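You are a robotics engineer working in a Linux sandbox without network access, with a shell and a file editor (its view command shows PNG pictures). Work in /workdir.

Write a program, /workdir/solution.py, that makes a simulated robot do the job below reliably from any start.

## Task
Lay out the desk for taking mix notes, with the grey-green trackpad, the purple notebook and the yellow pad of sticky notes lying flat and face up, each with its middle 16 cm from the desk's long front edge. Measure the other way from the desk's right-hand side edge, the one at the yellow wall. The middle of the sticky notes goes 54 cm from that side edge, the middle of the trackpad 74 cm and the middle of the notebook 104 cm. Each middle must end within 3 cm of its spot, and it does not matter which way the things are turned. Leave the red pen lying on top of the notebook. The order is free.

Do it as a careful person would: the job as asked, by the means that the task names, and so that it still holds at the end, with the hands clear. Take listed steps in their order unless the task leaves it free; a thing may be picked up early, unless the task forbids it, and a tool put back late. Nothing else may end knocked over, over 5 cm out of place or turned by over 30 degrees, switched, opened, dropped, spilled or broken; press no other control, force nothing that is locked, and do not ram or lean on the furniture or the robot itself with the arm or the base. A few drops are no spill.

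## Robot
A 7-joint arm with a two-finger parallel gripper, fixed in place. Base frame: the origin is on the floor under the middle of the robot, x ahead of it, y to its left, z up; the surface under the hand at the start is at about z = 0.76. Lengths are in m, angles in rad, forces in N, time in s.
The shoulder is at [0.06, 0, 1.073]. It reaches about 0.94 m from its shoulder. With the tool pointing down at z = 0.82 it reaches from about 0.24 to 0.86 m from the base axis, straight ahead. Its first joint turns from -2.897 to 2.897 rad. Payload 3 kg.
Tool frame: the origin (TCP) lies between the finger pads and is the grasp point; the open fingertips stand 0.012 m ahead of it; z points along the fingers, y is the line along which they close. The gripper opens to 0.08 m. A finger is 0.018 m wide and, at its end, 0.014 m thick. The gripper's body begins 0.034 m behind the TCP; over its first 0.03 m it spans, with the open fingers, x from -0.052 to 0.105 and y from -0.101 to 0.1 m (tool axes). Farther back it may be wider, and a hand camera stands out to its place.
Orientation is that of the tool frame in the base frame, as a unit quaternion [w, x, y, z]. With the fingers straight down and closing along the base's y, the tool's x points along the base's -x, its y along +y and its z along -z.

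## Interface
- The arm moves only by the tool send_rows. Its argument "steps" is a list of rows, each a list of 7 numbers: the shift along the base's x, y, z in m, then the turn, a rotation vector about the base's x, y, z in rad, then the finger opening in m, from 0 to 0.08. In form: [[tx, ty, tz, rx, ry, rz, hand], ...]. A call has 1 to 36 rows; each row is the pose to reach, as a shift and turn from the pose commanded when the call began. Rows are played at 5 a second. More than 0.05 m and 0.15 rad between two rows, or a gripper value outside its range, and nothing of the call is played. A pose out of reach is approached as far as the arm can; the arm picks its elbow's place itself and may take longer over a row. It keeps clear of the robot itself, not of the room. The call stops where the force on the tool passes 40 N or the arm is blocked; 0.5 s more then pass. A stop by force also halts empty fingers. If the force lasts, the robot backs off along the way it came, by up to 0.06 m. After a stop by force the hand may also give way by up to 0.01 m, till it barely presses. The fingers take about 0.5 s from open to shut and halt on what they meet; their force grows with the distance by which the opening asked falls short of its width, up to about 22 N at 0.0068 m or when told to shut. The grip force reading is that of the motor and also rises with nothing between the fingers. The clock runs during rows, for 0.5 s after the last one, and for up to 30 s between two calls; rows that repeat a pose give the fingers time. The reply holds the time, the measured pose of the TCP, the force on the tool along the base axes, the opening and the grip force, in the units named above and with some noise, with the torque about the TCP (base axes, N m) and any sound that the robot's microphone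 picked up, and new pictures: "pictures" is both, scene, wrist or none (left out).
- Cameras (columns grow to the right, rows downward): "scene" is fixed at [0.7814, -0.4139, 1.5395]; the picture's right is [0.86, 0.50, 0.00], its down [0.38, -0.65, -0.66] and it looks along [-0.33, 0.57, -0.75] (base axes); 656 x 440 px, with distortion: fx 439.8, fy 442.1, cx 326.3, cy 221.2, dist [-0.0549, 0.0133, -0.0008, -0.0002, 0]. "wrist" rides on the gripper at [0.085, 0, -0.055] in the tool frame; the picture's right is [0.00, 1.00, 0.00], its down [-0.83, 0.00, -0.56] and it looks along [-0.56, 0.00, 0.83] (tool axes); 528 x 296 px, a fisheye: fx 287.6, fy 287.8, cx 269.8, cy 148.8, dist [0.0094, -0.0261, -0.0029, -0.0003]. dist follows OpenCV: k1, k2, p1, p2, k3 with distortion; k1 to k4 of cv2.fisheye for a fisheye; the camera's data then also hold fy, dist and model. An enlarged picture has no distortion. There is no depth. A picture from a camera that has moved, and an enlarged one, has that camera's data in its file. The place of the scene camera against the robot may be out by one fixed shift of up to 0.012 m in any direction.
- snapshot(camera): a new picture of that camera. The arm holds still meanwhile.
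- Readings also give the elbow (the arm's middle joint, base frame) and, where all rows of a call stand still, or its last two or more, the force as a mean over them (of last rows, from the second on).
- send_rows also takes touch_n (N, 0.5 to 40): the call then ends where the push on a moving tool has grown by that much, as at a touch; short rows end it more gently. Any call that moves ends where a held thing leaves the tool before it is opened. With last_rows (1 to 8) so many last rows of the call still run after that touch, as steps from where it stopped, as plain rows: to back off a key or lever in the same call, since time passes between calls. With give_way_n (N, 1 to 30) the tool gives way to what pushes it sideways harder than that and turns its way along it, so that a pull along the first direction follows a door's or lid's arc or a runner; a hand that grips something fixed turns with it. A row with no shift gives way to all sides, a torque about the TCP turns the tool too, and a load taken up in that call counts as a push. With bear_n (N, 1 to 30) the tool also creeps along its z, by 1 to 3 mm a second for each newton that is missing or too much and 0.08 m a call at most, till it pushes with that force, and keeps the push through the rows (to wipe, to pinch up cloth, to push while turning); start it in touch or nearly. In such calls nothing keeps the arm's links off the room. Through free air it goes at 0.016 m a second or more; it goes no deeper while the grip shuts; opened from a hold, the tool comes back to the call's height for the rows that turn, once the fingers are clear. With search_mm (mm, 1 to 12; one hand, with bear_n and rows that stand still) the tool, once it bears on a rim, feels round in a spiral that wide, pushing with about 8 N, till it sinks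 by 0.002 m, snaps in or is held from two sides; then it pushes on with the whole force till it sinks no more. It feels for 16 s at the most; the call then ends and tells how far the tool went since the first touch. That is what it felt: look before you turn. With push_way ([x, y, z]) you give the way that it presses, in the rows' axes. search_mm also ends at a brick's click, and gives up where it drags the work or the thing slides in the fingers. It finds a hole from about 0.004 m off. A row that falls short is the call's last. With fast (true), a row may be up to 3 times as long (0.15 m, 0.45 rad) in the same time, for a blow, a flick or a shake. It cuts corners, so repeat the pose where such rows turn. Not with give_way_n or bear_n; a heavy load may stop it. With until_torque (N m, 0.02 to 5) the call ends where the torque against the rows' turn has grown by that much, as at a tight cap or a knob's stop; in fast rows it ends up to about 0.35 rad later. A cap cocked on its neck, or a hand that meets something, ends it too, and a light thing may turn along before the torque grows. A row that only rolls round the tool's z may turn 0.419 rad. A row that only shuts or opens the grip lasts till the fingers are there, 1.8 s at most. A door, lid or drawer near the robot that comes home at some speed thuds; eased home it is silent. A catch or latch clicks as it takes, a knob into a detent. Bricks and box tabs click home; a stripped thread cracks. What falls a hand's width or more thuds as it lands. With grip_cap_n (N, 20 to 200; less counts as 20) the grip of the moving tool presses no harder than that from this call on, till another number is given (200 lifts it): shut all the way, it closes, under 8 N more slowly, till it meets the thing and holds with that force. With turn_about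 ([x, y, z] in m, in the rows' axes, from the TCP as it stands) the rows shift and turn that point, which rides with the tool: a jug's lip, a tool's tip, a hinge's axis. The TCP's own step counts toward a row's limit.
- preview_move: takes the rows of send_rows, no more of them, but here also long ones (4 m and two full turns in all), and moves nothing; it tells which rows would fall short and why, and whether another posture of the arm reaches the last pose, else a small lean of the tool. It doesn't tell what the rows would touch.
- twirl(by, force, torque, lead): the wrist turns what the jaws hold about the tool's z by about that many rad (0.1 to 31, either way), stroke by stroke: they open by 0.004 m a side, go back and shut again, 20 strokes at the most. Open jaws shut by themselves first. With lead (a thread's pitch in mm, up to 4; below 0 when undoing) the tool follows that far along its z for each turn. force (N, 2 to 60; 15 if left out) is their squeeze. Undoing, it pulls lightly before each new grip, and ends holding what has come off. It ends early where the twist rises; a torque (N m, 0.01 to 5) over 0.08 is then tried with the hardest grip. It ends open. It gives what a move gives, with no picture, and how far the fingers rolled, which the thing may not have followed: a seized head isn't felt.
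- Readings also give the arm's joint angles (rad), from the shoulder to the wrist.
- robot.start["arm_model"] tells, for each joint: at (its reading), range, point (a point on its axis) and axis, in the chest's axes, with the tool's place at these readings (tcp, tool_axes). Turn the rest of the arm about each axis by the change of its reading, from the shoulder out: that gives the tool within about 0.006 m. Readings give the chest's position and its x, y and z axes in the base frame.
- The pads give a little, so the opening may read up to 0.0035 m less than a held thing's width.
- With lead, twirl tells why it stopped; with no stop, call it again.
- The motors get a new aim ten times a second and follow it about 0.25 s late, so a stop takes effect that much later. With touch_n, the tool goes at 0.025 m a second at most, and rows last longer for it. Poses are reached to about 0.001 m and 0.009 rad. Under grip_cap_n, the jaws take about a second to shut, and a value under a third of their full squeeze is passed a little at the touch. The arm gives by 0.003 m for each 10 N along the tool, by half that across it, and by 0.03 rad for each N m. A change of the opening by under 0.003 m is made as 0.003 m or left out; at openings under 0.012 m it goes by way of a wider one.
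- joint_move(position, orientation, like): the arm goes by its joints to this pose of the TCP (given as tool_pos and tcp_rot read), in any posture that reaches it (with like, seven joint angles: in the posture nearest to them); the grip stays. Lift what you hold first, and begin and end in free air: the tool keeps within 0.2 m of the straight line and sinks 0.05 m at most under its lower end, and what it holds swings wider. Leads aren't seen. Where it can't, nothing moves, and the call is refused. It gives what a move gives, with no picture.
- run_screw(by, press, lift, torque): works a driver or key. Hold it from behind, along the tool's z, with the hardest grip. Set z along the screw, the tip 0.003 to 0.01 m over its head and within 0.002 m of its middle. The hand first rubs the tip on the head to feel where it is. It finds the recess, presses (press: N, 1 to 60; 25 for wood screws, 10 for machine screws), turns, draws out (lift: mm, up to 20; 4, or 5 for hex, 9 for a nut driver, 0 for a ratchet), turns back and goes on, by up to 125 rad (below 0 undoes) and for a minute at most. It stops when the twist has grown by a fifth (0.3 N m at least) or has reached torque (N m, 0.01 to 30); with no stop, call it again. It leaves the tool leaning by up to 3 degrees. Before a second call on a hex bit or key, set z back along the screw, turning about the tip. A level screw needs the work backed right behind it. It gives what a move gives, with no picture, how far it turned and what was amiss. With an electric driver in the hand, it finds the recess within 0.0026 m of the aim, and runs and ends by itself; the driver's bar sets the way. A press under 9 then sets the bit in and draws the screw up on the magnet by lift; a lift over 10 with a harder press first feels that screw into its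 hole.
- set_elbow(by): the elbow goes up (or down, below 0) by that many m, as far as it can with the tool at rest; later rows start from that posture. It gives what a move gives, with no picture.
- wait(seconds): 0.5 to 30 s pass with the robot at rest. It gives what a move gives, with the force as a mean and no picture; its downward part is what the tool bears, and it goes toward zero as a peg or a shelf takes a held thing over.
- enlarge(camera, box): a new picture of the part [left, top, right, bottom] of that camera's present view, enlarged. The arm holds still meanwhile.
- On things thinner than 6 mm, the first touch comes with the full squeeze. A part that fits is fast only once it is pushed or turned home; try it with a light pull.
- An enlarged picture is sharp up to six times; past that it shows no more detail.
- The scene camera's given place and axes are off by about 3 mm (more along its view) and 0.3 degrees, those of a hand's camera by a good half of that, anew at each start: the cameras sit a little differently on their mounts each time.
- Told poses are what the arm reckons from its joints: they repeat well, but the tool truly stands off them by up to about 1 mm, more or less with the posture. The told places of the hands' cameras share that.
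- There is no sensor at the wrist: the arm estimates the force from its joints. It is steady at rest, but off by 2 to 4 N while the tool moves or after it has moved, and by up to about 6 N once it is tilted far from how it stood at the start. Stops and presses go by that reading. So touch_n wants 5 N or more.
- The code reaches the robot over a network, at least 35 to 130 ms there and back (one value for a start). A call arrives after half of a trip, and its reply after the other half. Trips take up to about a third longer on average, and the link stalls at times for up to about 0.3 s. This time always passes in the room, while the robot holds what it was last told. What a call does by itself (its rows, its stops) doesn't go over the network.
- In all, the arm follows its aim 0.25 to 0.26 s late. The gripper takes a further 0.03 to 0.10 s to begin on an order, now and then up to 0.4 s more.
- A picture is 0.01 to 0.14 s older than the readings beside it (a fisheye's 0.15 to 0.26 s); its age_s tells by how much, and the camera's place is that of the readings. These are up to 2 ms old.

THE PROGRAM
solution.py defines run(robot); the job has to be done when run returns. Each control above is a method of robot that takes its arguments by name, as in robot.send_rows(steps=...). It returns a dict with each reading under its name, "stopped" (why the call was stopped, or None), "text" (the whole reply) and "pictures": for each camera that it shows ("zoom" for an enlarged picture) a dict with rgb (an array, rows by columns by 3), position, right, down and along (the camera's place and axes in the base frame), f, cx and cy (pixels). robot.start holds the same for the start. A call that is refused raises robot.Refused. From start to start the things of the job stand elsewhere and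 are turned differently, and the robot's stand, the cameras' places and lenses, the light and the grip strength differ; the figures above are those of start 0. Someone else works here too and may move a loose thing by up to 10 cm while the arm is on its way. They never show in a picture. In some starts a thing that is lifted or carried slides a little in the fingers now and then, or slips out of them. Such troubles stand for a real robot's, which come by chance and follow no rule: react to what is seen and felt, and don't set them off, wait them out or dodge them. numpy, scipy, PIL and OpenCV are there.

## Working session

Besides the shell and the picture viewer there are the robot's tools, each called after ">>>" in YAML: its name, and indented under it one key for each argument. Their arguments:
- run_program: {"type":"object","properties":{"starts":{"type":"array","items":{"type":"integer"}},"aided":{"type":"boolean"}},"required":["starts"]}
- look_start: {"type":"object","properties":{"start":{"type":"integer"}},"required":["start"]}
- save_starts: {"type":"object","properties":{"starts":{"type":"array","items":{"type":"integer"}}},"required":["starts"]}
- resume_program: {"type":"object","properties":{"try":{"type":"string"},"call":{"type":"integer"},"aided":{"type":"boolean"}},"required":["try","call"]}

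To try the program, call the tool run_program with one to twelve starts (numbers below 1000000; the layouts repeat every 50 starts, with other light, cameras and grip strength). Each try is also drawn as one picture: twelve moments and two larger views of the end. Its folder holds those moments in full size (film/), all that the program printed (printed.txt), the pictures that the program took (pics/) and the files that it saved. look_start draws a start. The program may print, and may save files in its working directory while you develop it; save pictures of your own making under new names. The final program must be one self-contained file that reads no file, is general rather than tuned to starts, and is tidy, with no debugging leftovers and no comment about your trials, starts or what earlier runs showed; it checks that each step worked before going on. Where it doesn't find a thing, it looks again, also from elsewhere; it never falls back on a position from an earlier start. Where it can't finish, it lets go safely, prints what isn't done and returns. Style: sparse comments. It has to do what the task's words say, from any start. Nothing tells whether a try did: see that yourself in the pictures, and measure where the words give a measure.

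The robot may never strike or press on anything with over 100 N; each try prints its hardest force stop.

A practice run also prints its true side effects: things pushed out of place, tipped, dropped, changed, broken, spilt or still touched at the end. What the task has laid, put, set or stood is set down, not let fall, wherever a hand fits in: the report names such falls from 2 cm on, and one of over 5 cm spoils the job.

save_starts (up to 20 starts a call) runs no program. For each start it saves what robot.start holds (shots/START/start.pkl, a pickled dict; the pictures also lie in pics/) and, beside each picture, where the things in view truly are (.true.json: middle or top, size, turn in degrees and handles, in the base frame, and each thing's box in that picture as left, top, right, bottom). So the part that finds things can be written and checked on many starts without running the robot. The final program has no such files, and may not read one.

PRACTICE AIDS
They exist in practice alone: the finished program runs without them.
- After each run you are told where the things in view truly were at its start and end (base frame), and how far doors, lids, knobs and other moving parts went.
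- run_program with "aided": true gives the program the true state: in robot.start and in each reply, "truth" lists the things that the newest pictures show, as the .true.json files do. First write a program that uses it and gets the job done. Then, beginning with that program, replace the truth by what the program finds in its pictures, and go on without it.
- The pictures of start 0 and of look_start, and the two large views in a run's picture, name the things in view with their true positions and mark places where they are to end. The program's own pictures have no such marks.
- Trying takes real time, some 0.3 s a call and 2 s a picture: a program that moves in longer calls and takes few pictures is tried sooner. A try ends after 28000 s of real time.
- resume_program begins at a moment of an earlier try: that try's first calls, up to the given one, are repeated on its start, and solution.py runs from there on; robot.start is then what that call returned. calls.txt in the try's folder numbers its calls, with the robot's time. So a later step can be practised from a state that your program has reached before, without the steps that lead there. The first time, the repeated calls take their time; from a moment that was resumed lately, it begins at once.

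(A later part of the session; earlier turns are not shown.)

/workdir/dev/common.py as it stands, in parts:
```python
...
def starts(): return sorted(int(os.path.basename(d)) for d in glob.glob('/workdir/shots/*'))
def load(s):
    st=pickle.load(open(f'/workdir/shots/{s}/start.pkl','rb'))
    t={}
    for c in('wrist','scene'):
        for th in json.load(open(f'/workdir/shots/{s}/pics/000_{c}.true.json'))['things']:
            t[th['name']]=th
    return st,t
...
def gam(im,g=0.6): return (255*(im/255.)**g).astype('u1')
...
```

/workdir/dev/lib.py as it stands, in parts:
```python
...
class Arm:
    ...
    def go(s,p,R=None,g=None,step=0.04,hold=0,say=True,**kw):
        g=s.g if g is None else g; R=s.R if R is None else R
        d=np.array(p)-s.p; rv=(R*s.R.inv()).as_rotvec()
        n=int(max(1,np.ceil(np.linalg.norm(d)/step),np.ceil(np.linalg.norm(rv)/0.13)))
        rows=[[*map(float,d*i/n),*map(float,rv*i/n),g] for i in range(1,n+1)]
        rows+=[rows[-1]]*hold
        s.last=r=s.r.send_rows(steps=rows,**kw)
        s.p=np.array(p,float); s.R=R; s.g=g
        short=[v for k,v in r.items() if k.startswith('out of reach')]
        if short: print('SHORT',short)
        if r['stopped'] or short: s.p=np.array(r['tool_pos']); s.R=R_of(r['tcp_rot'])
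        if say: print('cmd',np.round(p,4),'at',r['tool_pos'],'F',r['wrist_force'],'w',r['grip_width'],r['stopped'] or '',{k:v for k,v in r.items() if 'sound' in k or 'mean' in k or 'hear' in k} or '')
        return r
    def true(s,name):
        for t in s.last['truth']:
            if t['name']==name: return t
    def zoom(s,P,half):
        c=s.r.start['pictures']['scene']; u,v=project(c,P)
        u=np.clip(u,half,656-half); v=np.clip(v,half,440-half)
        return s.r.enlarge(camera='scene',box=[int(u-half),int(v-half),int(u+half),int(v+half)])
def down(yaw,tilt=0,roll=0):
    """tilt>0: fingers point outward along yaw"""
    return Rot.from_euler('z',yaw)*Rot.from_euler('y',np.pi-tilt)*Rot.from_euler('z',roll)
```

```bash
cd /workdir && cat > dev/e1.py <<'E'
import sys
def run(robot):
    sys.stdout=open('log.txt','w')
    a=Arm(robot)
    c=robot.start['pictures']['scene']
    P=c['position']+0.55*c['along']; print(P)
    yaw=np.arctan2(c['along'][1],c['along'][0])
    a.go([0.55,0,1.1],down(0),g=0.02)
    # hand square to the line of sight
    for roll in(0,np.pi/2):
        R=Rot.from_matrix(np.stack([-c['along'],np.cross(c['down'],-c['along']),c['down']],1))*Rot.from_euler('z',roll)
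        q=R.as_quat()
        try:
            r=robot.joint_move(position=P.tolist(),orientation=[q[3],*q[:3]]); print(r['text'])
            a.zoom(P,37); a.zoom(P-0.04*c['down'],100)
        except robot.Refused as e: print(e)
    q=down(np.pi/2,0.3).as_quat()
    r=robot.joint_move(position=[0.84,-0.12,0.93],orientation=[q[3],*q[:3]]); print(r['text'])
    robot.snapshot(camera='wrist')
    robot.enlarge(camera='wrist',box=[210,40,330,160])
    sys.stdout.flush()
E
cat dev/lib.py dev/e1.py > solution.py
```

```text
(no output)
```

>>> run_program:
  starts: [0]

```text
start 0: the program ran to its end; ended at 12 s after 10 calls; force stops 0; side effects: none; picture: runs/008_start0/film.png
truly, at the start (base frame, m): trackpad middle [0.788, 0.115, 0.765], turned -90.0 degrees; desk front top [0.52, 0.37, 0.76], turned -90.0 degrees; notebook middle [0.562, 0.477, 0.766], turned -90.0 degrees; pen middle [0.642, 0.112, 0.765], turned 131.0 degrees; sticky notes middle [0.601, -0.1, 0.765], turned 154.0 degrees; left arrow key middle [0.737, 0.326, 0.767], slid to -0.0 (shut 0.0, open 0.001); second control key middle [0.736, 0.353, 0.767], slid to -0.0 (shut 0.0, open 0.001); down arrow key middle [0.737, 0.308, 0.767], slid to -0.0 (shut 0.0, open 0.001); right arrow key middle [0.737, 0.29, 0.767], slid to -0.0 (shut 0.0, open 0.001); menu key middle [0.736, 0.378, 0.767], slid to -0.0 (shut 0.0, open 0.001); second alt key middle [0.736, 0.401, 0.767], slid to -0.0 (shut 0.0, open 0.001); keypad zero key middle [0.738, 0.258, 0.767], slid to -0.0 (shut 0.0, open 0.001); keypad full-stop key middle [0.738, 0.231, 0.767], slid to -0.0 (shut 0.0, open 0.001); up arrow key middle [0.755, 0.308, 0.767], slid to -0.0 (shut 0.0, open 0.001); second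 shift key middle [0.754, 0.365, 0.767], slid to -0.0 (shut 0.0, open 0.001); keypad enter key middle [0.738, 0.212, 0.767], slid to -0.0 (shut 0.0, open 0.001)
truly, at the end (base frame, m): trackpad middle [0.788, 0.115, 0.765], turned -90.0 degrees; desk front top [0.52, 0.37, 0.76], turned -90.0 degrees; notebook middle [0.562, 0.477, 0.766], turned -90.0 degrees; pen middle [0.642, 0.112, 0.765], turned 131.0 degrees; sticky notes middle [0.601, -0.1, 0.765], turned 154.0 degrees; trackball ball middle [0.753, -0.045, 0.795], turned -90.0 degrees; trackball middle [0.748, -0.048, 0.776], turned -88.0 degrees; menu click button middle [0.71, -0.079, 0.776], slid to -0.0 (shut 0.0, open 0.001); highest c key middle [0.902, 0.044, 0.817], turned to -0.0 degrees (shut 0.0, open 3.0); treble b key middle [0.893, 0.065, 0.817], turned to -0.0 degrees (shut 0.0, open 3.0); main click button middle [0.707, -0.017, 0.776], slid to -0.0 (shut 0.0, open 0.001); treble a sharp key middle [0.933, 0.076, 0.82], turned to -0.0 degrees (shut 0.0, open 3.0); treble a key middle [0.892, 0.089, 0.817], turned to -0.0 degrees (shut 0.0, open 3.0); treble g sharp key middle [0.933, 0.102, 0.82], turned to -0.0 degrees (shut 0.0, open 3.0); treble g key middle [0.892, 0.113, 0.817], turned to -0.0 degrees (shut 0.0, open 3.0); treble f key middle [0.892, 0.137, 0.817], turned to -0.0 degrees (shut 0.0, open 3.0)
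truly, parts that move: left arrow key slides from 0 (shut) to 1 (open) mm: -0 at the start, -0 to -0 on the way, -0 at the end; second control key slides from 0 (shut) to 1 (open) mm: -0 at the start, -0 to -0 on the way, -0 at the end; down arrow key slides from 0 (shut) to 1 (open) mm: -0 at the start, -0 to -0 on the way, -0 at the end; right arrow key slides from 0 (shut) to 1 (open) mm: -0 at the start, -0 to -0 on the way, -0 at the end; menu key slides from 0 (shut) to 1 (open) mm: -0 at the start, -0 to -0 on the way, -0 at the end; second alt key slides from 0 (shut) to 1 (open) mm: -0 at the start, -0 to -0 on the way, -0 at the end; keypad zero key slides from 0 (shut) to 1 (open) mm: -0 at the start, -0 to -0 on the way, -0 at the end; keypad full-stop key slides from 0 (shut) to 1 (open) mm: -0 at the start, -0 to -0 on the way, -0 at the end
```

```bash
cd /workdir && cd $(ls -d runs/* | tail -1) && grep -v -e chest -e force -e torque -e elbow log.txt; python3 -c "
import cv2,numpy as np,glob
fs=sorted(glob.glob('pics/*.png'))[2:];print(fs)
ims=[cv2.imread(f) for f in fs]
ims=[(255*(cv2.resize(i,(500,500*i.shape[0]//i.shape[1]))/255.)**0.6).astype('u1') for i in ims]
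ims=[np.pad(i,((0,500-i.shape[0]),(0,0),(0,0))) for i in ims]
ims+=[ims[0]*0]*(6-len(ims))
cv2.imwrite('/tmp/a.png',np.vstack([np.hstack(ims[i:i+3]) for i in range(0,6,3)]))
"
```

```text
[ 0.59924  -0.100345  1.125955]
cmd [0.55 0.   1.1 ] at [0.5503, -0.0006, 1.0999] F [-1.4, -2.5, 0.4] w 0.0196  
clock: 5.6
tool_pos: [0.5993, -0.1003, 1.1262]
tcp_rot: [0.206, 0.79, -0.454, 0.358]
grip_width: 0.0196
joint angles: [0.154, -0.202, -0.182, 2.311, -1.096, 0.845, -1.433]
clock: 8.5
tool_pos: [0.5993, -0.1, 1.126]
tcp_rot: [0.107, -0.236, 0.879, -0.4]
grip_width: 0.0196
joint angles: [-1.114, -0.398, 0.983, 2.361, -0.667, 0.578, -0.115]
clock: 12.2
tool_pos: [0.8403, -0.1197, 0.9304]
tcp_rot: [0.106, -0.699, 0.699, 0.105]
grip_width: 0.0196
joint angles: [-0.33, 1.126, 0.274, 0.682, 0.049, 1.408, -1.782]
['pics/004_zoom.png', 'pics/005_zoom.png', 'pics/007_zoom.png', 'pics/008_zoom.png', 'pics/011_wrist.png', 'pics/012_zoom.png']
```

View /tmp/a.png

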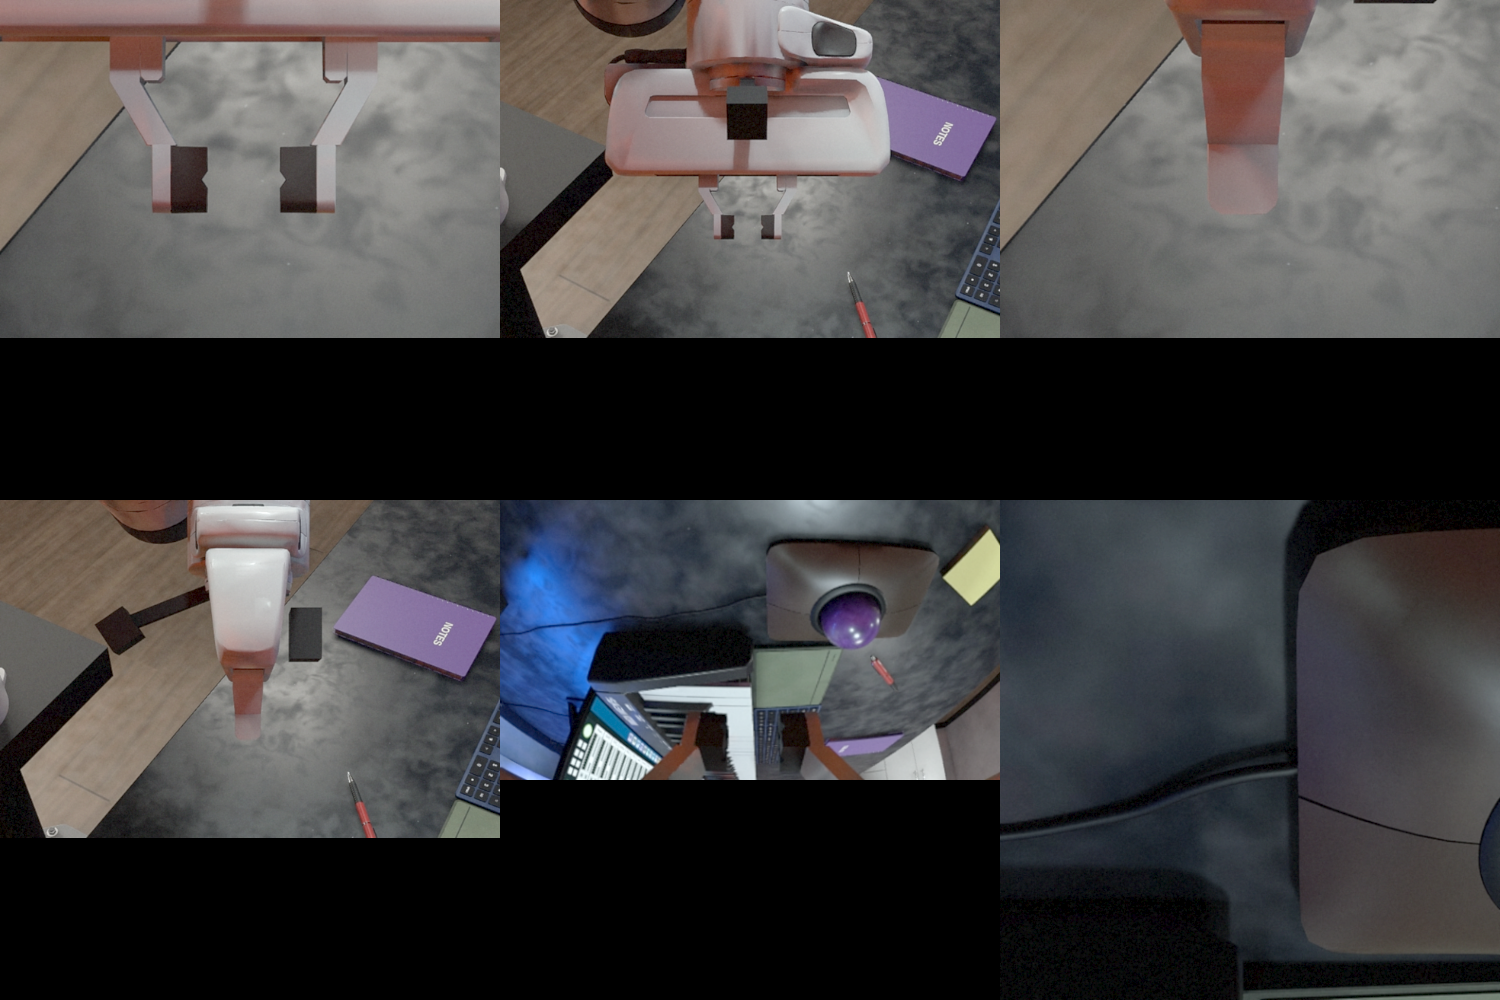

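```bash
cd /workdir && python3 - <<'E'
s=open('dev/lib.py').read()
s=s.replace("""        if say: print('cmd',np.round(p,4),'at',r['tool_pos'],'F',r['wrist_force'],'w',r['grip_width'],r['stopped'] or '',{k:v for k,v in r.items() if 'sound' in k or 'mean' in k or 'hear' in k} or '')""",
"""        if say: print('cmd',np.round(p,4),'err',np.round(1000*(np.array(r['tool_pos'])-p),1),'F',r.get('mean force',r['wrist_force']),(r['stopped'] or '')[:70],r.get('heard',''),end=' ')
        if say: s.tell()""")
s=s.replace("    def true(s,name):","""    names=['trackpad']
    def tell(s):
        o=''
        for n in s.names:
            t=s.true(n)
            if t: o+=f"| {n[:8]} {t['centre'][:2]} {t.get('yaw','')} {t.get('tilt','') or ''}"
        print(o)
    def true(s,name):""")
s+='''
import sys
def run(robot):
    sys.stdout=open('log.txt','w')
    try: main(robot)
    finally: sys.stdout.flush()
'''
open('dev/lib.py','w').write(s)
E
cat > dev/e1.py <<'E'
def main(robot):
    a=Arm(robot); a.names=['trackpad','keypad enter key','trackball']
    t=np.radians(12)
    R=Rot.from_euler('y',-t)*down(np.pi/2)
    def tcp(low): # low: middle of the lowest tip edge
        return np.array(low)-R.apply([0,0,0.012])+np.array([np.cos(t),0,np.sin(t)])*0.0145
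    a.go([0.6,0.1,0.95],down(0),g=0,say=False)
    a.go(tcp([0.742,0.023,0.85]),R,pictures='wrist')
    a.go(tcp([0.742,0.023,0.78]),R,step=0.02,hold=2)
    a.go(tcp([0.742,0.023,0.7615]),R,step=0.004,hold=2,pictures='wrist')
    a.zoom([0.76,0.06,0.78],60)
    p=np.array([0.742,0.023,0.7615])
    for d in [(0,0.003),(0,0.003),(0,0.003),(-0.005,0.002),(-0.005,0.002),(-0.005,0.002),(-0.005,0.001),(-0.005,0.001),(-0.005,0.001)]:
        p[:2]+=d
        a.go(tcp(p),step=0.002,hold=3)
    a.zoom([0.76,0.06,0.78],60)
    p[1]-=0.003; a.go(tcp(p))
    p[2]+=0.1; a.go(tcp(p),step=0.02)
    a.go([0.78,0.10,0.98],down(0,-0.3),pictures='wrist')
E
cat dev/lib.py dev/e1.py > solution.py
cat > dev/show.sh <<'E'
#!/bin/bash
cd /workdir; d=${1:-$(ls -d runs/* | tail -1)}; cd $d; echo $d; cat log.txt 2>/dev/null
python3 -c "
import cv2,numpy as np,glob
fs=sorted(glob.glob('pics/*.png'))[2:][-6:];print(fs)
ims=[cv2.imread(f) for f in fs]
ims=[cv2.resize(i,(500,500*i.shape[0]//i.shape[1])) if i.shape[0]<i.shape[1]*0.7 else cv2.resize(i,(338*i.shape[1]//i.shape[0],338)) for i in ims]
ims=[(255*(i/255.)**0.6).astype('u1')[:338] for i in ims]
ims=[np.pad(i,((0,338-i.shape[0]),(0,500-i.shape[1]),(0,0))) for i in ims]
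if ims:
  ims+=[ims[0]*0]*(-len(ims)%3)
  cv2.imwrite('/tmp/a.png',np.vstack([np.hstack(ims[i:i+3]) for i in range(0,len(ims),3)]))
"
E
chmod +x dev/show.sh
```

```text
(no output)
```

>>> run_program:
  starts: [0]
  aided: true

```text
start 0: the program ran to its end; ended at 31 s after 18 calls; force stops 0; side effects: none; picture: runs/009_start0/film.png
truly, at the start (base frame, m): trackpad middle [0.788, 0.115, 0.765], turned -90.0 degrees; desk front top [0.52, 0.37, 0.76], turned -90.0 degrees; notebook middle [0.562, 0.477, 0.766], turned -90.0 degrees; pen middle [0.642, 0.112, 0.765], turned 131.0 degrees; sticky notes middle [0.601, -0.1, 0.765], turned 154.0 degrees; left arrow key middle [0.737, 0.326, 0.767], slid to -0.0 (shut 0.0, open 0.001); second control key middle [0.736, 0.353, 0.767], slid to -0.0 (shut 0.0, open 0.001); down arrow key middle [0.737, 0.308, 0.767], slid to -0.0 (shut 0.0, open 0.001); right arrow key middle [0.737, 0.29, 0.767], slid to -0.0 (shut 0.0, open 0.001); menu key middle [0.736, 0.378, 0.767], slid to -0.0 (shut 0.0, open 0.001); second alt key middle [0.736, 0.401, 0.767], slid to -0.0 (shut 0.0, open 0.001); keypad zero key middle [0.738, 0.258, 0.767], slid to -0.0 (shut 0.0, open 0.001); keypad full-stop key middle [0.738, 0.231, 0.767], slid to -0.0 (shut 0.0, open 0.001); up arrow key middle [0.755, 0.308, 0.767], slid to -0.0 (shut 0.0, open 0.001); second shift key middle [0.754, 0.365, 0.767], slid to -0.0 (shut 0.0, open 0.001); keypad enter key middle [0.738, 0.212, 0.767], slid to -0.0 (shut 0.0, open 0.001)
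truly, at the end (base frame, m): trackpad middle [0.772, 0.125, 0.765], turned -99.0 degrees; desk front top [0.52, 0.37, 0.76], turned -90.0 degrees; notebook middle [0.562, 0.477, 0.766], turned -90.0 degrees; pen middle [0.642, 0.112, 0.765], turned 131.0 degrees; sticky notes middle [0.601, -0.1, 0.765], turned 154.0 degrees; treble a key middle [0.892, 0.089, 0.817], turned to -0.0 degrees (shut 0.0, open 3.0); treble g key middle [0.892, 0.113, 0.817], turned to -0.0 degrees (shut 0.0, open 3.0); treble b key middle [0.893, 0.065, 0.817], turned to -0.0 degrees (shut 0.0, open 3.0); treble f key middle [0.892, 0.137, 0.817], turned to -0.0 degrees (shut 0.0, open 3.0); treble e key middle [0.893, 0.157, 0.817], turned to -0.0 degrees (shut 0.0, open 3.0); highest c key middle [0.902, 0.044, 0.817], turned to -0.0 degrees (shut 0.0, open 3.0); trackpad click plate middle [0.77, 0.125, 0.768], slid to -0.0 (shut 0.0, open 0.001); treble d key middle [0.893, 0.182, 0.817], turned to -0.0 degrees (shut 0.0, open 3.0); treble g sharp key middle [0.933, 0.102, 0.82], turned to -0.0 degrees (shut 0.0, open 3.0); treble a sharp key middle [0.933, 0.076, 0.82], turned to -0.0 degrees (shut 0.0, open 3.0); treble f sharp key middle [0.933, 0.128, 0.82], turned to -0.0 degrees (shut 0.0, open 3.0)
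truly, parts that move: left arrow key slides from 0 (shut) to 1 (open) mm: -0 at the start, -0 to -0 on the way, -0 at the end; second control key slides from 0 (shut) to 1 (open) mm: -0 at the start, -0 to -0 on the way, -0 at the end; down arrow key slides from 0 (shut) to 1 (open) mm: -0 at the start, -0 to -0 on the way, -0 at the end; right arrow key slides from 0 (shut) to 1 (open) mm: -0 at the start, -0 to -0 on the way, -0 at the end; menu key slides from 0 (shut) to 1 (open) mm: -0 at the start, -0 to -0 on the way, -0 at the end; second alt key slides from 0 (shut) to 1 (open) mm: -0 at the start, -0 to -0 on the way, -0 at the end; keypad zero key slides from 0 (shut) to 1 (open) mm: -0 at the start, -0 to -0 on the way, -0 at the end; keypad full-stop key slides from 0 (shut) to 1 (open) mm: -0 at the start, -0 to -0 on the way, -0 at the end
```

```bash
/workdir/dev/show.sh
```

```text
runs/009_start0
cmd [0.7537 0.023  0.8648] err [-0.1  0.1  0.2] F [-0.6, -3.8, 0.7]   | trackpad [0.788, 0.115] -90.0 | trackbal [0.748, -0.048] -88.0 
cmd [0.7537 0.023  0.7948] err [-0.3 -0.1 -0.4] F [-1.06, -2.76, 1.02]   | trackpad [0.788, 0.115] -90.0 | trackbal [0.748, -0.048] -88.0 
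cmd [0.7537 0.023  0.7763] err [-0.1  0.   0. ] F [0.42, -3.49, 2.11]   | trackpad [0.788, 0.115] -90.0 | trackbal [0.748, -0.048] -88.0 
cmd [0.7537 0.026  0.7763] err [ 0.  -0.1  0.4] F [-0.56, -4.91, 0.31]   | trackpad [0.788, 0.115] -90.0 | trackbal [0.748, -0.048] -88.0 
cmd [0.7537 0.029  0.7763] err [-0.1 -0.1 -0.3] F [-1.7, -6.13, 1.3]   | trackpad [0.788, 0.117] -90.0 | trackbal [0.748, -0.048] -88.0 
cmd [0.7537 0.032  0.7763] err [ 0.2 -2.2  0.1] F [-0.83, -8.58, 0.47]   | trackpad [0.789, 0.118] -90.0 | trackbal [0.748, -0.048] -88.0 
cmd [0.7487 0.034  0.7763] err [ 0.8 -1.5  0. ] F [0.33, -7.72, 0.48]   | trackpad [0.786, 0.12] -92.0 | trackbal [0.748, -0.048] -88.0 
cmd [0.7437 0.036  0.7763] err [ 0.5 -1.  -0.4] F [1.31, -6.63, 2.06]   | trackpad [0.783, 0.122] -93.0 | keypad e [0.736, 0.219]  | trackbal [0.748, -0.048] -88.0 
cmd [0.7387 0.038  0.7763] err [ 0.2 -0.9 -0.4] F [1.84, -6.72, 0.4]   | trackpad [0.78, 0.124] -94.0 | keypad e [0.736, 0.221]  | trackbal [0.748, -0.048] -88.0 
cmd [0.7337 0.039  0.7763] err [ 0.1 -0.6 -0.6] F [0.32, -6.29, -0.43]   | trackpad [0.777, 0.124] -96.0 | keypad e [0.735, 0.223]  | trackbal [0.748, -0.048] -88.0 
cmd [0.7287 0.04   0.7763] err [ 0.4 -0.7 -0.4] F [0.81, -6.52, -1.09]   | trackpad [0.775, 0.125] -97.0 | keypad e [0.735, 0.225]  | trackbal [0.748, -0.048] -88.0 
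cmd [0.7237 0.041  0.7763] err [ 0.2 -0.7 -0.2] F [1.7, -6.39, 0.27]   | trackpad [0.772, 0.125] -99.0 | keypad e [0.735, 0.226]  | trackbal [0.748, -0.048] -88.0 
cmd [0.7237 0.038  0.7763] err [ 0.   0.4 -0.4] F [-1.1, -2.5, 0.5]   | trackpad [0.772, 0.125] -99.0 | keypad e [0.735, 0.226]  | trackbal [0.748, -0.048] -88.0 
cmd [0.7237 0.038  0.8763] err [-0.7 -0.1 -0.2] F [-0.7, -2.1, -0.2]   | trackpad [0.772, 0.125] -99.0 | trackbal [0.748, -0.048] -88.0 
cmd [0.78 0.1  0.98] err [-0.1 -0.1 -0.5] F [-0.3, -3.4, 0.0]   | trackpad [0.772, 0.125] -99.0 
['pics/002_wrist.png', 'pics/005_wrist.png', 'pics/006_zoom.png', 'pics/019_zoom.png', 'pics/022_wrist.png']
```

View /tmp/a.png

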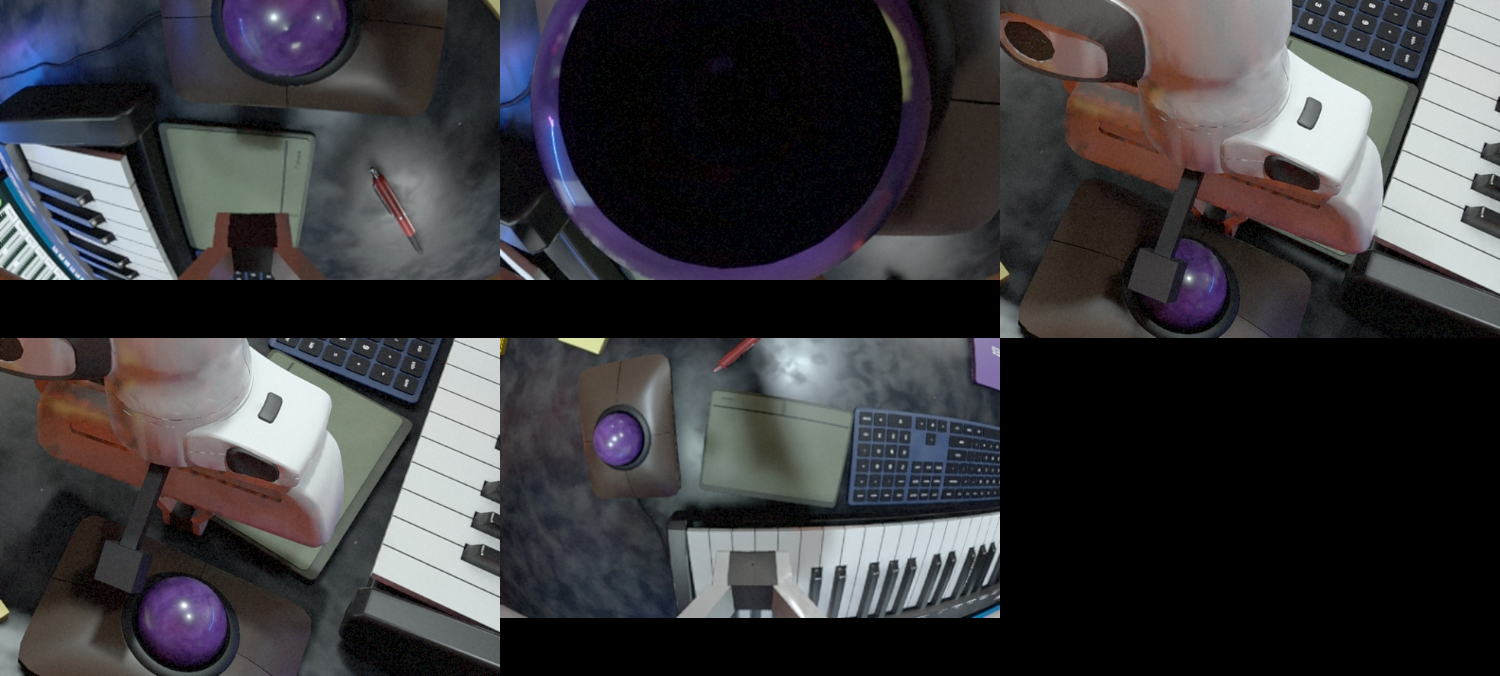

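```bash
cd /workdir/dev && python3 -c "
from common import *
from scipy.spatial.transform import Rotation as Rot
ims=[]
for s in starts():
    st,t=load(s); c=st['pictures']['wrist']; q=st['tcp_rot']; R=Rot.from_quat([*q[1:],q[0]]).as_matrix()
    if s%3==0: print(s,np.round(R.T@(c['position']-st['tool_pos']),4),np.round(R.T@c['along'],3),np.round(R.T@c['right'],3),c['f'],c['cx'],c['cy'],c['model'],c['rgb'].shape,q,st['pictures']['scene']['model'],st['pictures']['scene']['rgb'].shape)
    ims.append(cv2.resize(c['rgb'],(264,148)))
cv2.imwrite('/tmp/a.png',gam(np.vstack([np.hstack(ims[i:i+5]) for i in range(0,35,5)]),0.7)[...,::-1])
print({load(s)[0]['pictures']['wrist']['model'] for s in starts()})
"
```

```text
0 [ 0.0846  0.0003 -0.0549] [-0.562  0.     0.827] [-0.001  1.    -0.001] 287.6 269.8 148.8 fisheye (296, 528, 3) [0.0, 0.0, 1.0, 0.0] radial (440, 656, 3)
3 [ 0.0854  0.0004 -0.0548] [-0.562 -0.001  0.827] [-0.002  1.     0.   ] 287.6 269.8 148.8 fisheye (296, 528, 3) [0.0, 0.0, 1.0, 0.0] radial (440, 656, 3)
6 [ 0.0843 -0.0002 -0.0548] [-0.562 -0.001  0.827] [-0.001  1.     0.   ] 287.6 269.8 148.8 fisheye (296, 528, 3) [0.0, 0.0, 1.0, 0.0] radial (440, 656, 3)
9 [ 0.0851  0.0007 -0.0549] [-0.563 -0.     0.827] [-0.  1.  0.] 287.6 269.8 148.8 fisheye (296, 528, 3) [0.0, 0.0, 1.0, 0.0] radial (440, 656, 3)
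12 [ 0.0852  0.0006 -0.0549] [-0.562  0.001  0.828] [ 0.     1.    -0.001] 287.6 269.8 148.8 fisheye (296, 528, 3) [0.001, 0.0, 1.0, 0.0] radial (440, 656, 3)
15 [ 0.0847 -0.0002 -0.0548] [-0.562  0.001  0.827] [-0.     1.    -0.001] 287.6 269.8 148.8 fisheye (296, 528, 3) [0.0, 0.0, 1.0, 0.0] radial (440, 656, 3)
18 [ 0.0859  0.     -0.0549] [-0.562 -0.003  0.827] [-0.001  1.     0.002] 287.6 269.8 148.8 fisheye (296, 528, 3) [0.0, 0.0, 1.0, 0.0] radial (440, 656, 3)
21 [ 0.0845  0.0006 -0.055 ] [-0.563 -0.002  0.826] [-0.001  1.     0.002] 287.6 269.8 148.8 fisheye (296, 528, 3) [-0.001, 0.001, 1.0, 0.001] radial (440, 656, 3)
24 [ 0.0848 -0.0007 -0.0551] [-0.561 -0.001  0.828] [-0.001  1.     0.001] 287.6 269.8 148.8 fisheye (296, 528, 3) [0.0, 0.0, 1.0, 0.0] radial (440, 656, 3)
27 [ 0.0849 -0.0008 -0.0546] [-0.562  0.     0.827] [0.001 1.    0.   ] 287.6 269.8 148.8 fisheye (296, 528, 3) [0.0, 0.0, 1.0, 0.0] radial (440, 656, 3)
30 [ 0.0856 -0.0001 -0.0548] [-0.561 -0.     0.828] [-0.002  1.    -0.001] 287.6 269.8 148.8 fisheye (296, 528, 3) [0.0, 0.0, 1.0, 0.0] radial (440, 656, 3)
33 [ 0.0842 -0.0003 -0.0548] [-0.562 -0.002  0.827] [-0.002  1.     0.002] 287.6 269.8 148.8 fisheye (296, 528, 3) [0.0, 0.0, 1.0, 0.0] radial (440, 656, 3)
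{'fisheye'}
```

View /tmp/a.png

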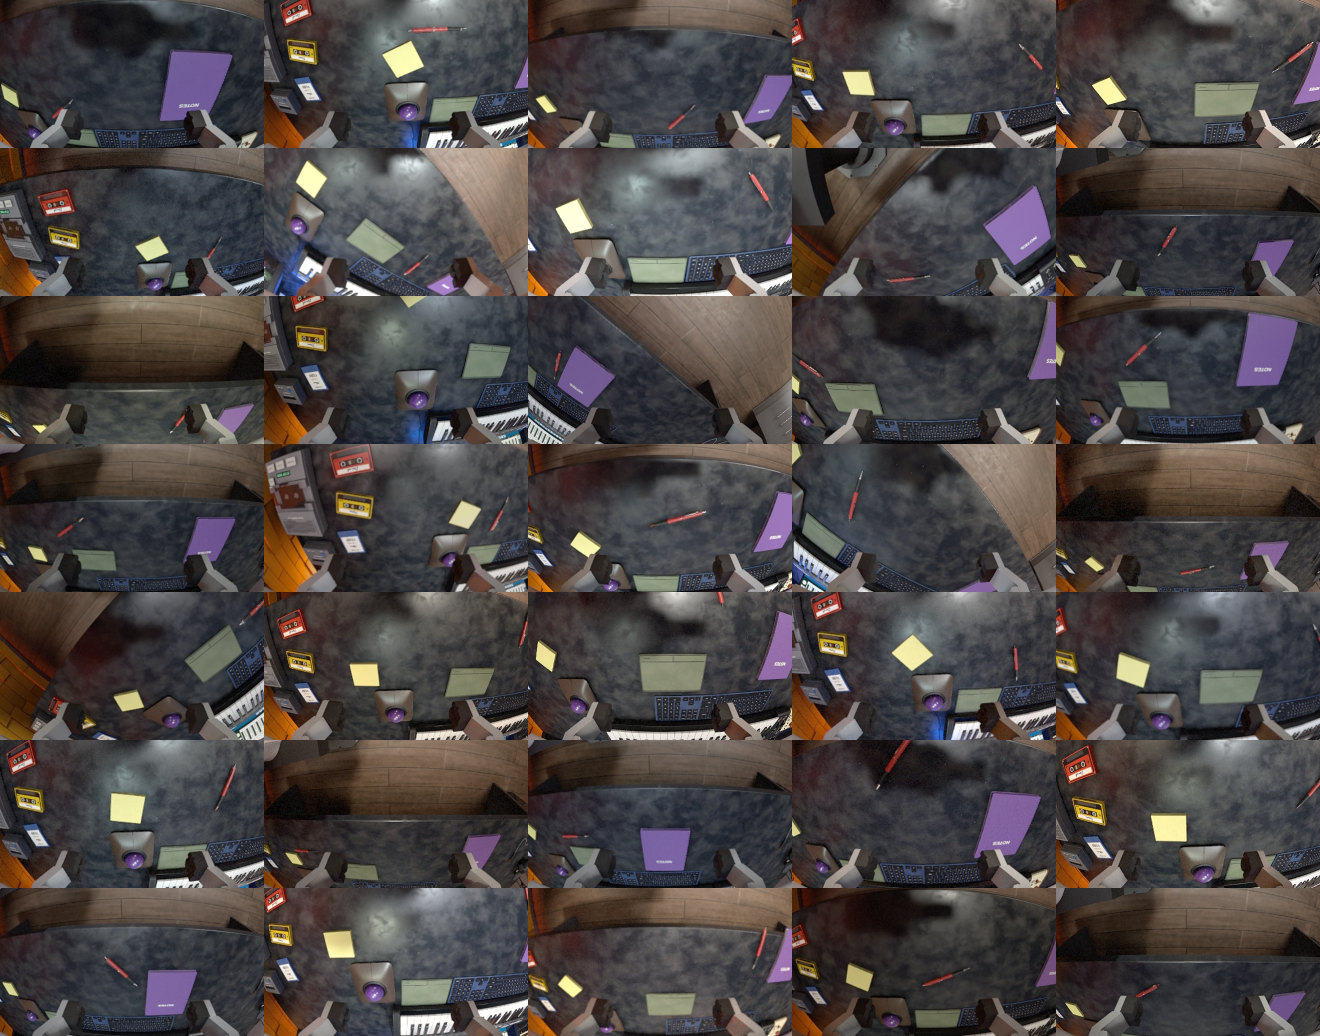

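```bash
cd /workdir && mkdir -p src && cat > src/a_head.py <<'E'
"""Lay out the desk for mix notes: slide trackpad, notebook and sticky notes to
their spots and lay the pen on the notebook."""
from dataclasses import dataclass, replace
from itertools import product

import cv2
import numpy as np
from scipy import ndimage
from scipy.optimize import least_squares
from scipy.spatial.transform import Rotation

DESK_Z = 0.76
SHOULDER = np.array([0.06, 0.0, 1.073])
TIP = 0.0125  # fingertips ahead of the TCP
OPEN = 0.08
FRONT_GAP = 0.16
SIDE_GAP = {"sticky notes": 0.54, "trackpad": 0.74, "notebook": 1.04}
SIZE = {  # length, width, height
    "notebook": (0.21, 0.155, 0.013),
    "trackpad": (0.16, 0.115, 0.009),
    "sticky notes": (0.076, 0.076, 0.01),
    "pen": (0.142, 0.012, 0.01),
    "keyboard": (0.419, 0.115, 0.009),
    "trackball": (0.161, 0.122, 0.031),
}
BALL_RADIUS, BALL_HEIGHT = 0.0275, 0.035
KEYS_HEIGHT = 0.061


class Trouble(Exception):
    """A step did not go as planned."""


def unit(angle):
    return np.array([np.cos(angle), np.sin(angle)])


def heading(vector):
    return float(np.arctan2(vector[1], vector[0]))


def left_of(vector):
    return np.array([-vector[1], vector[0]])


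def wrap(angle, period=2 * np.pi):
    return (angle + period / 2) % period - period / 2


def length(vector):
    return float(np.linalg.norm(vector))


def azimuth(point):
    return heading(np.asarray(point)[:2] - SHOULDER[:2])

E
cat > src/b_arm.py <<'E'

# ---------------------------------------------------------------- the arm

@dataclass
class Pose:
    """TCP, turn about the vertical, and the horizontal way the fingers lean (rad)."""
    pos: np.ndarray
    yaw: float
    lean: np.ndarray

    @property
    def rot(self):
        lean = Rotation.from_rotvec([self.lean[1], -self.lean[0], 0.0])
        return lean * Rotation.from_euler("yz", [np.pi, self.yaw])

    def shifted(self, xy=(0.0, 0.0), z=0.0):
        return replace(self, pos=self.pos + [xy[0], xy[1], z])

    def towards(self, other, share):
        return Pose(self.pos + share * (other.pos - self.pos),
                    self.yaw + share * (other.yaw - self.yaw),
                    self.lean + share * (other.lean - self.lean))

    def in_reach(self):
        along = self.rot.apply([0.0, 0.0, 1.0])
        flange = self.pos - 0.207 * along - SHOULDER
        axial = flange @ along
        wrist = np.hypot(length(flange - axial * along) - 0.088, axial)
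        return 0.25 < wrist < 0.711 and -1.75 < self.yaw - azimuth(self.pos) < 3.35


def wrist_yaw(yaw, point):
    """The same direction, counted within the range of the last joint."""
    middle = azimuth(point) + 0.8
    return middle + wrap(yaw - middle)


class Arm:
    def __init__(self, robot):
        self.robot = robot
        self.reply = robot.start
        self.pose = self.measured(0.0)
        self.grip = OPEN
        camera = robot.start["pictures"]["wrist"]
        to_tool = self.pose.rot.inv()
        self.camera_at = to_tool.apply(camera["position"] - self.pose.pos)
        along = to_tool.apply(camera["along"])
        self.camera_tilt = float(np.arctan2(-along[0], along[2]))

    def measured(self, near_yaw):
        w, x, y, z = self.reply["tcp_rot"]
        rot = Rotation.from_quat([x, y, z, w])
        along = rot.apply([0.0, 0.0, 1.0])
        lean = np.arccos(np.clip(-along[2], -1, 1)) * unit(heading(along))
        upright = Rotation.from_rotvec([-lean[1], lean[0], 0.0]) * rot
        yaw = heading(upright.apply([-1.0, 0.0, 0.0]))
        return Pose(np.array(self.reply["tool_pos"], float), near_yaw + wrap(yaw - near_yaw), lean)

    def play(self, poses, grip, **options):
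        """One call; False where it was stopped or fell short."""
        back = self.pose.rot.inv()
        rows = [[*map(float, p.pos - self.pose.pos), *map(float, (p.rot * back).as_rotvec()),
                 float(grip)] for p in poses]
        self.reply = self.robot.send_rows(steps=rows, **options)
        self.grip = grip
        if self.reply["stopped"] or "out of reach" in self.reply["text"]:
            self.pose = self.measured(min(poses, key=lambda p: length(
                p.pos - self.reply["tool_pos"])).yaw)
            return False
        self.pose = poses[-1]
        return True

    def go(self, *targets, grip=None, step=0.04, hold=0, **options):
        poses, last = [], self.pose
        for target in targets:
            turn = abs(target.yaw - last.yaw) + length(target.lean - last.lean)
            count = int(np.ceil(max(length(target.pos - last.pos) / step, turn / 0.13, 1)))
            poses += [last.towards(target, (i + 1) / count) for i in range(count)]
            last = target
        poses += [last] * hold
        grip = self.grip if grip is None else grip
        while poses:
            count = 36 if abs(last.yaw - self.pose.yaw) < 2 else 20
            if not self.play(poses[:count], grip, **options):
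                return False
            poses = poses[count:]
        return True

    def photo(self):
        return View(self.robot.snapshot(camera="wrist")["pictures"]["wrist"], self.pose, self.grip)

    def viewpoint(self, target, distance, tilt=0.15, yaw=None):
        """A pose from which the camera sees the target, as steeply as the reach allows."""
        yaw = azimuth(target) if yaw is None else wrist_yaw(yaw, target)
        ahead, out = unit(yaw), unit(azimuth(target))
        for slant in np.arange(0.0, 1.0, 0.04):
            pose = Pose(np.zeros(3), yaw, (tilt - self.camera_tilt) * ahead + slant * out)
            sight = pose.rot.apply([-np.sin(self.camera_tilt), 0.0, np.cos(self.camera_tilt)])
            pose.pos = np.array([*target[:2], DESK_Z]) - distance * sight - pose.rot.apply(self.camera_at)
            if pose.in_reach():
                return pose
        raise Trouble("no viewpoint within reach")

E
cat > dev/collect.py <<'E'
import pickle
class View:
    def __init__(s,pic,pose,grip): s.pic=pic; s.pose=pose; s.grip=grip
def run(robot):
    arm=Arm(robot); out=[]; T={}
    def upd(r):
        for t in r['truth']: T[t['name']]=t
    upd(robot.start)
    def shot(tag,pose,grip=OPEN):
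        ok=arm.go(pose,hold=1,grip=grip)
        r=robot.snapshot(camera='wrist'); upd(r)
        out.append(dict(tag=tag,pic=r['pictures']['wrist'],pos=arm.pose.pos,yaw=arm.pose.yaw,lean=arm.pose.lean,grip=grip,ok=ok,truth={k:v for k,v in T.items() if not k.endswith('key')}))
        if not ok: print(tag,'not ok')
    for az in(0.65,0,-0.65):
        shot('survey',arm.viewpoint(SHOULDER[:2]+0.56*unit(az),0.55,0.25))
    d=T['desk front']; a=np.radians(d['yaw']); eu=-unit(a); ev=-left_of(eu); o=np.array(d['top'][:2])-0.99*eu-0.16*ev
    P=lambda u,v:o+u*eu+v*ev
    shot('side',arm.viewpoint(P(0.1,0.25),0.58,0.6,heading(-eu)))
    shot('gear',arm.viewpoint(P(0.8,0.34),0.42,0.15,heading(ev)))
    for n in('sticky notes','trackpad','pen','notebook'):
        shot(n,arm.viewpoint(T[n]['centre'],0.3))
        if n=='trackpad':
            shot(n,arm.viewpoint(T[n]['centre'],0.27,0.3,heading(eu)),0.0)
    pickle.dump(dict(views=out,scene=robot.start['pictures']['scene']),open('data.pkl','wb'))
E
cat src/a_head.py src/b_arm.py dev/collect.py > solution.py
```

```text
(no output)
```

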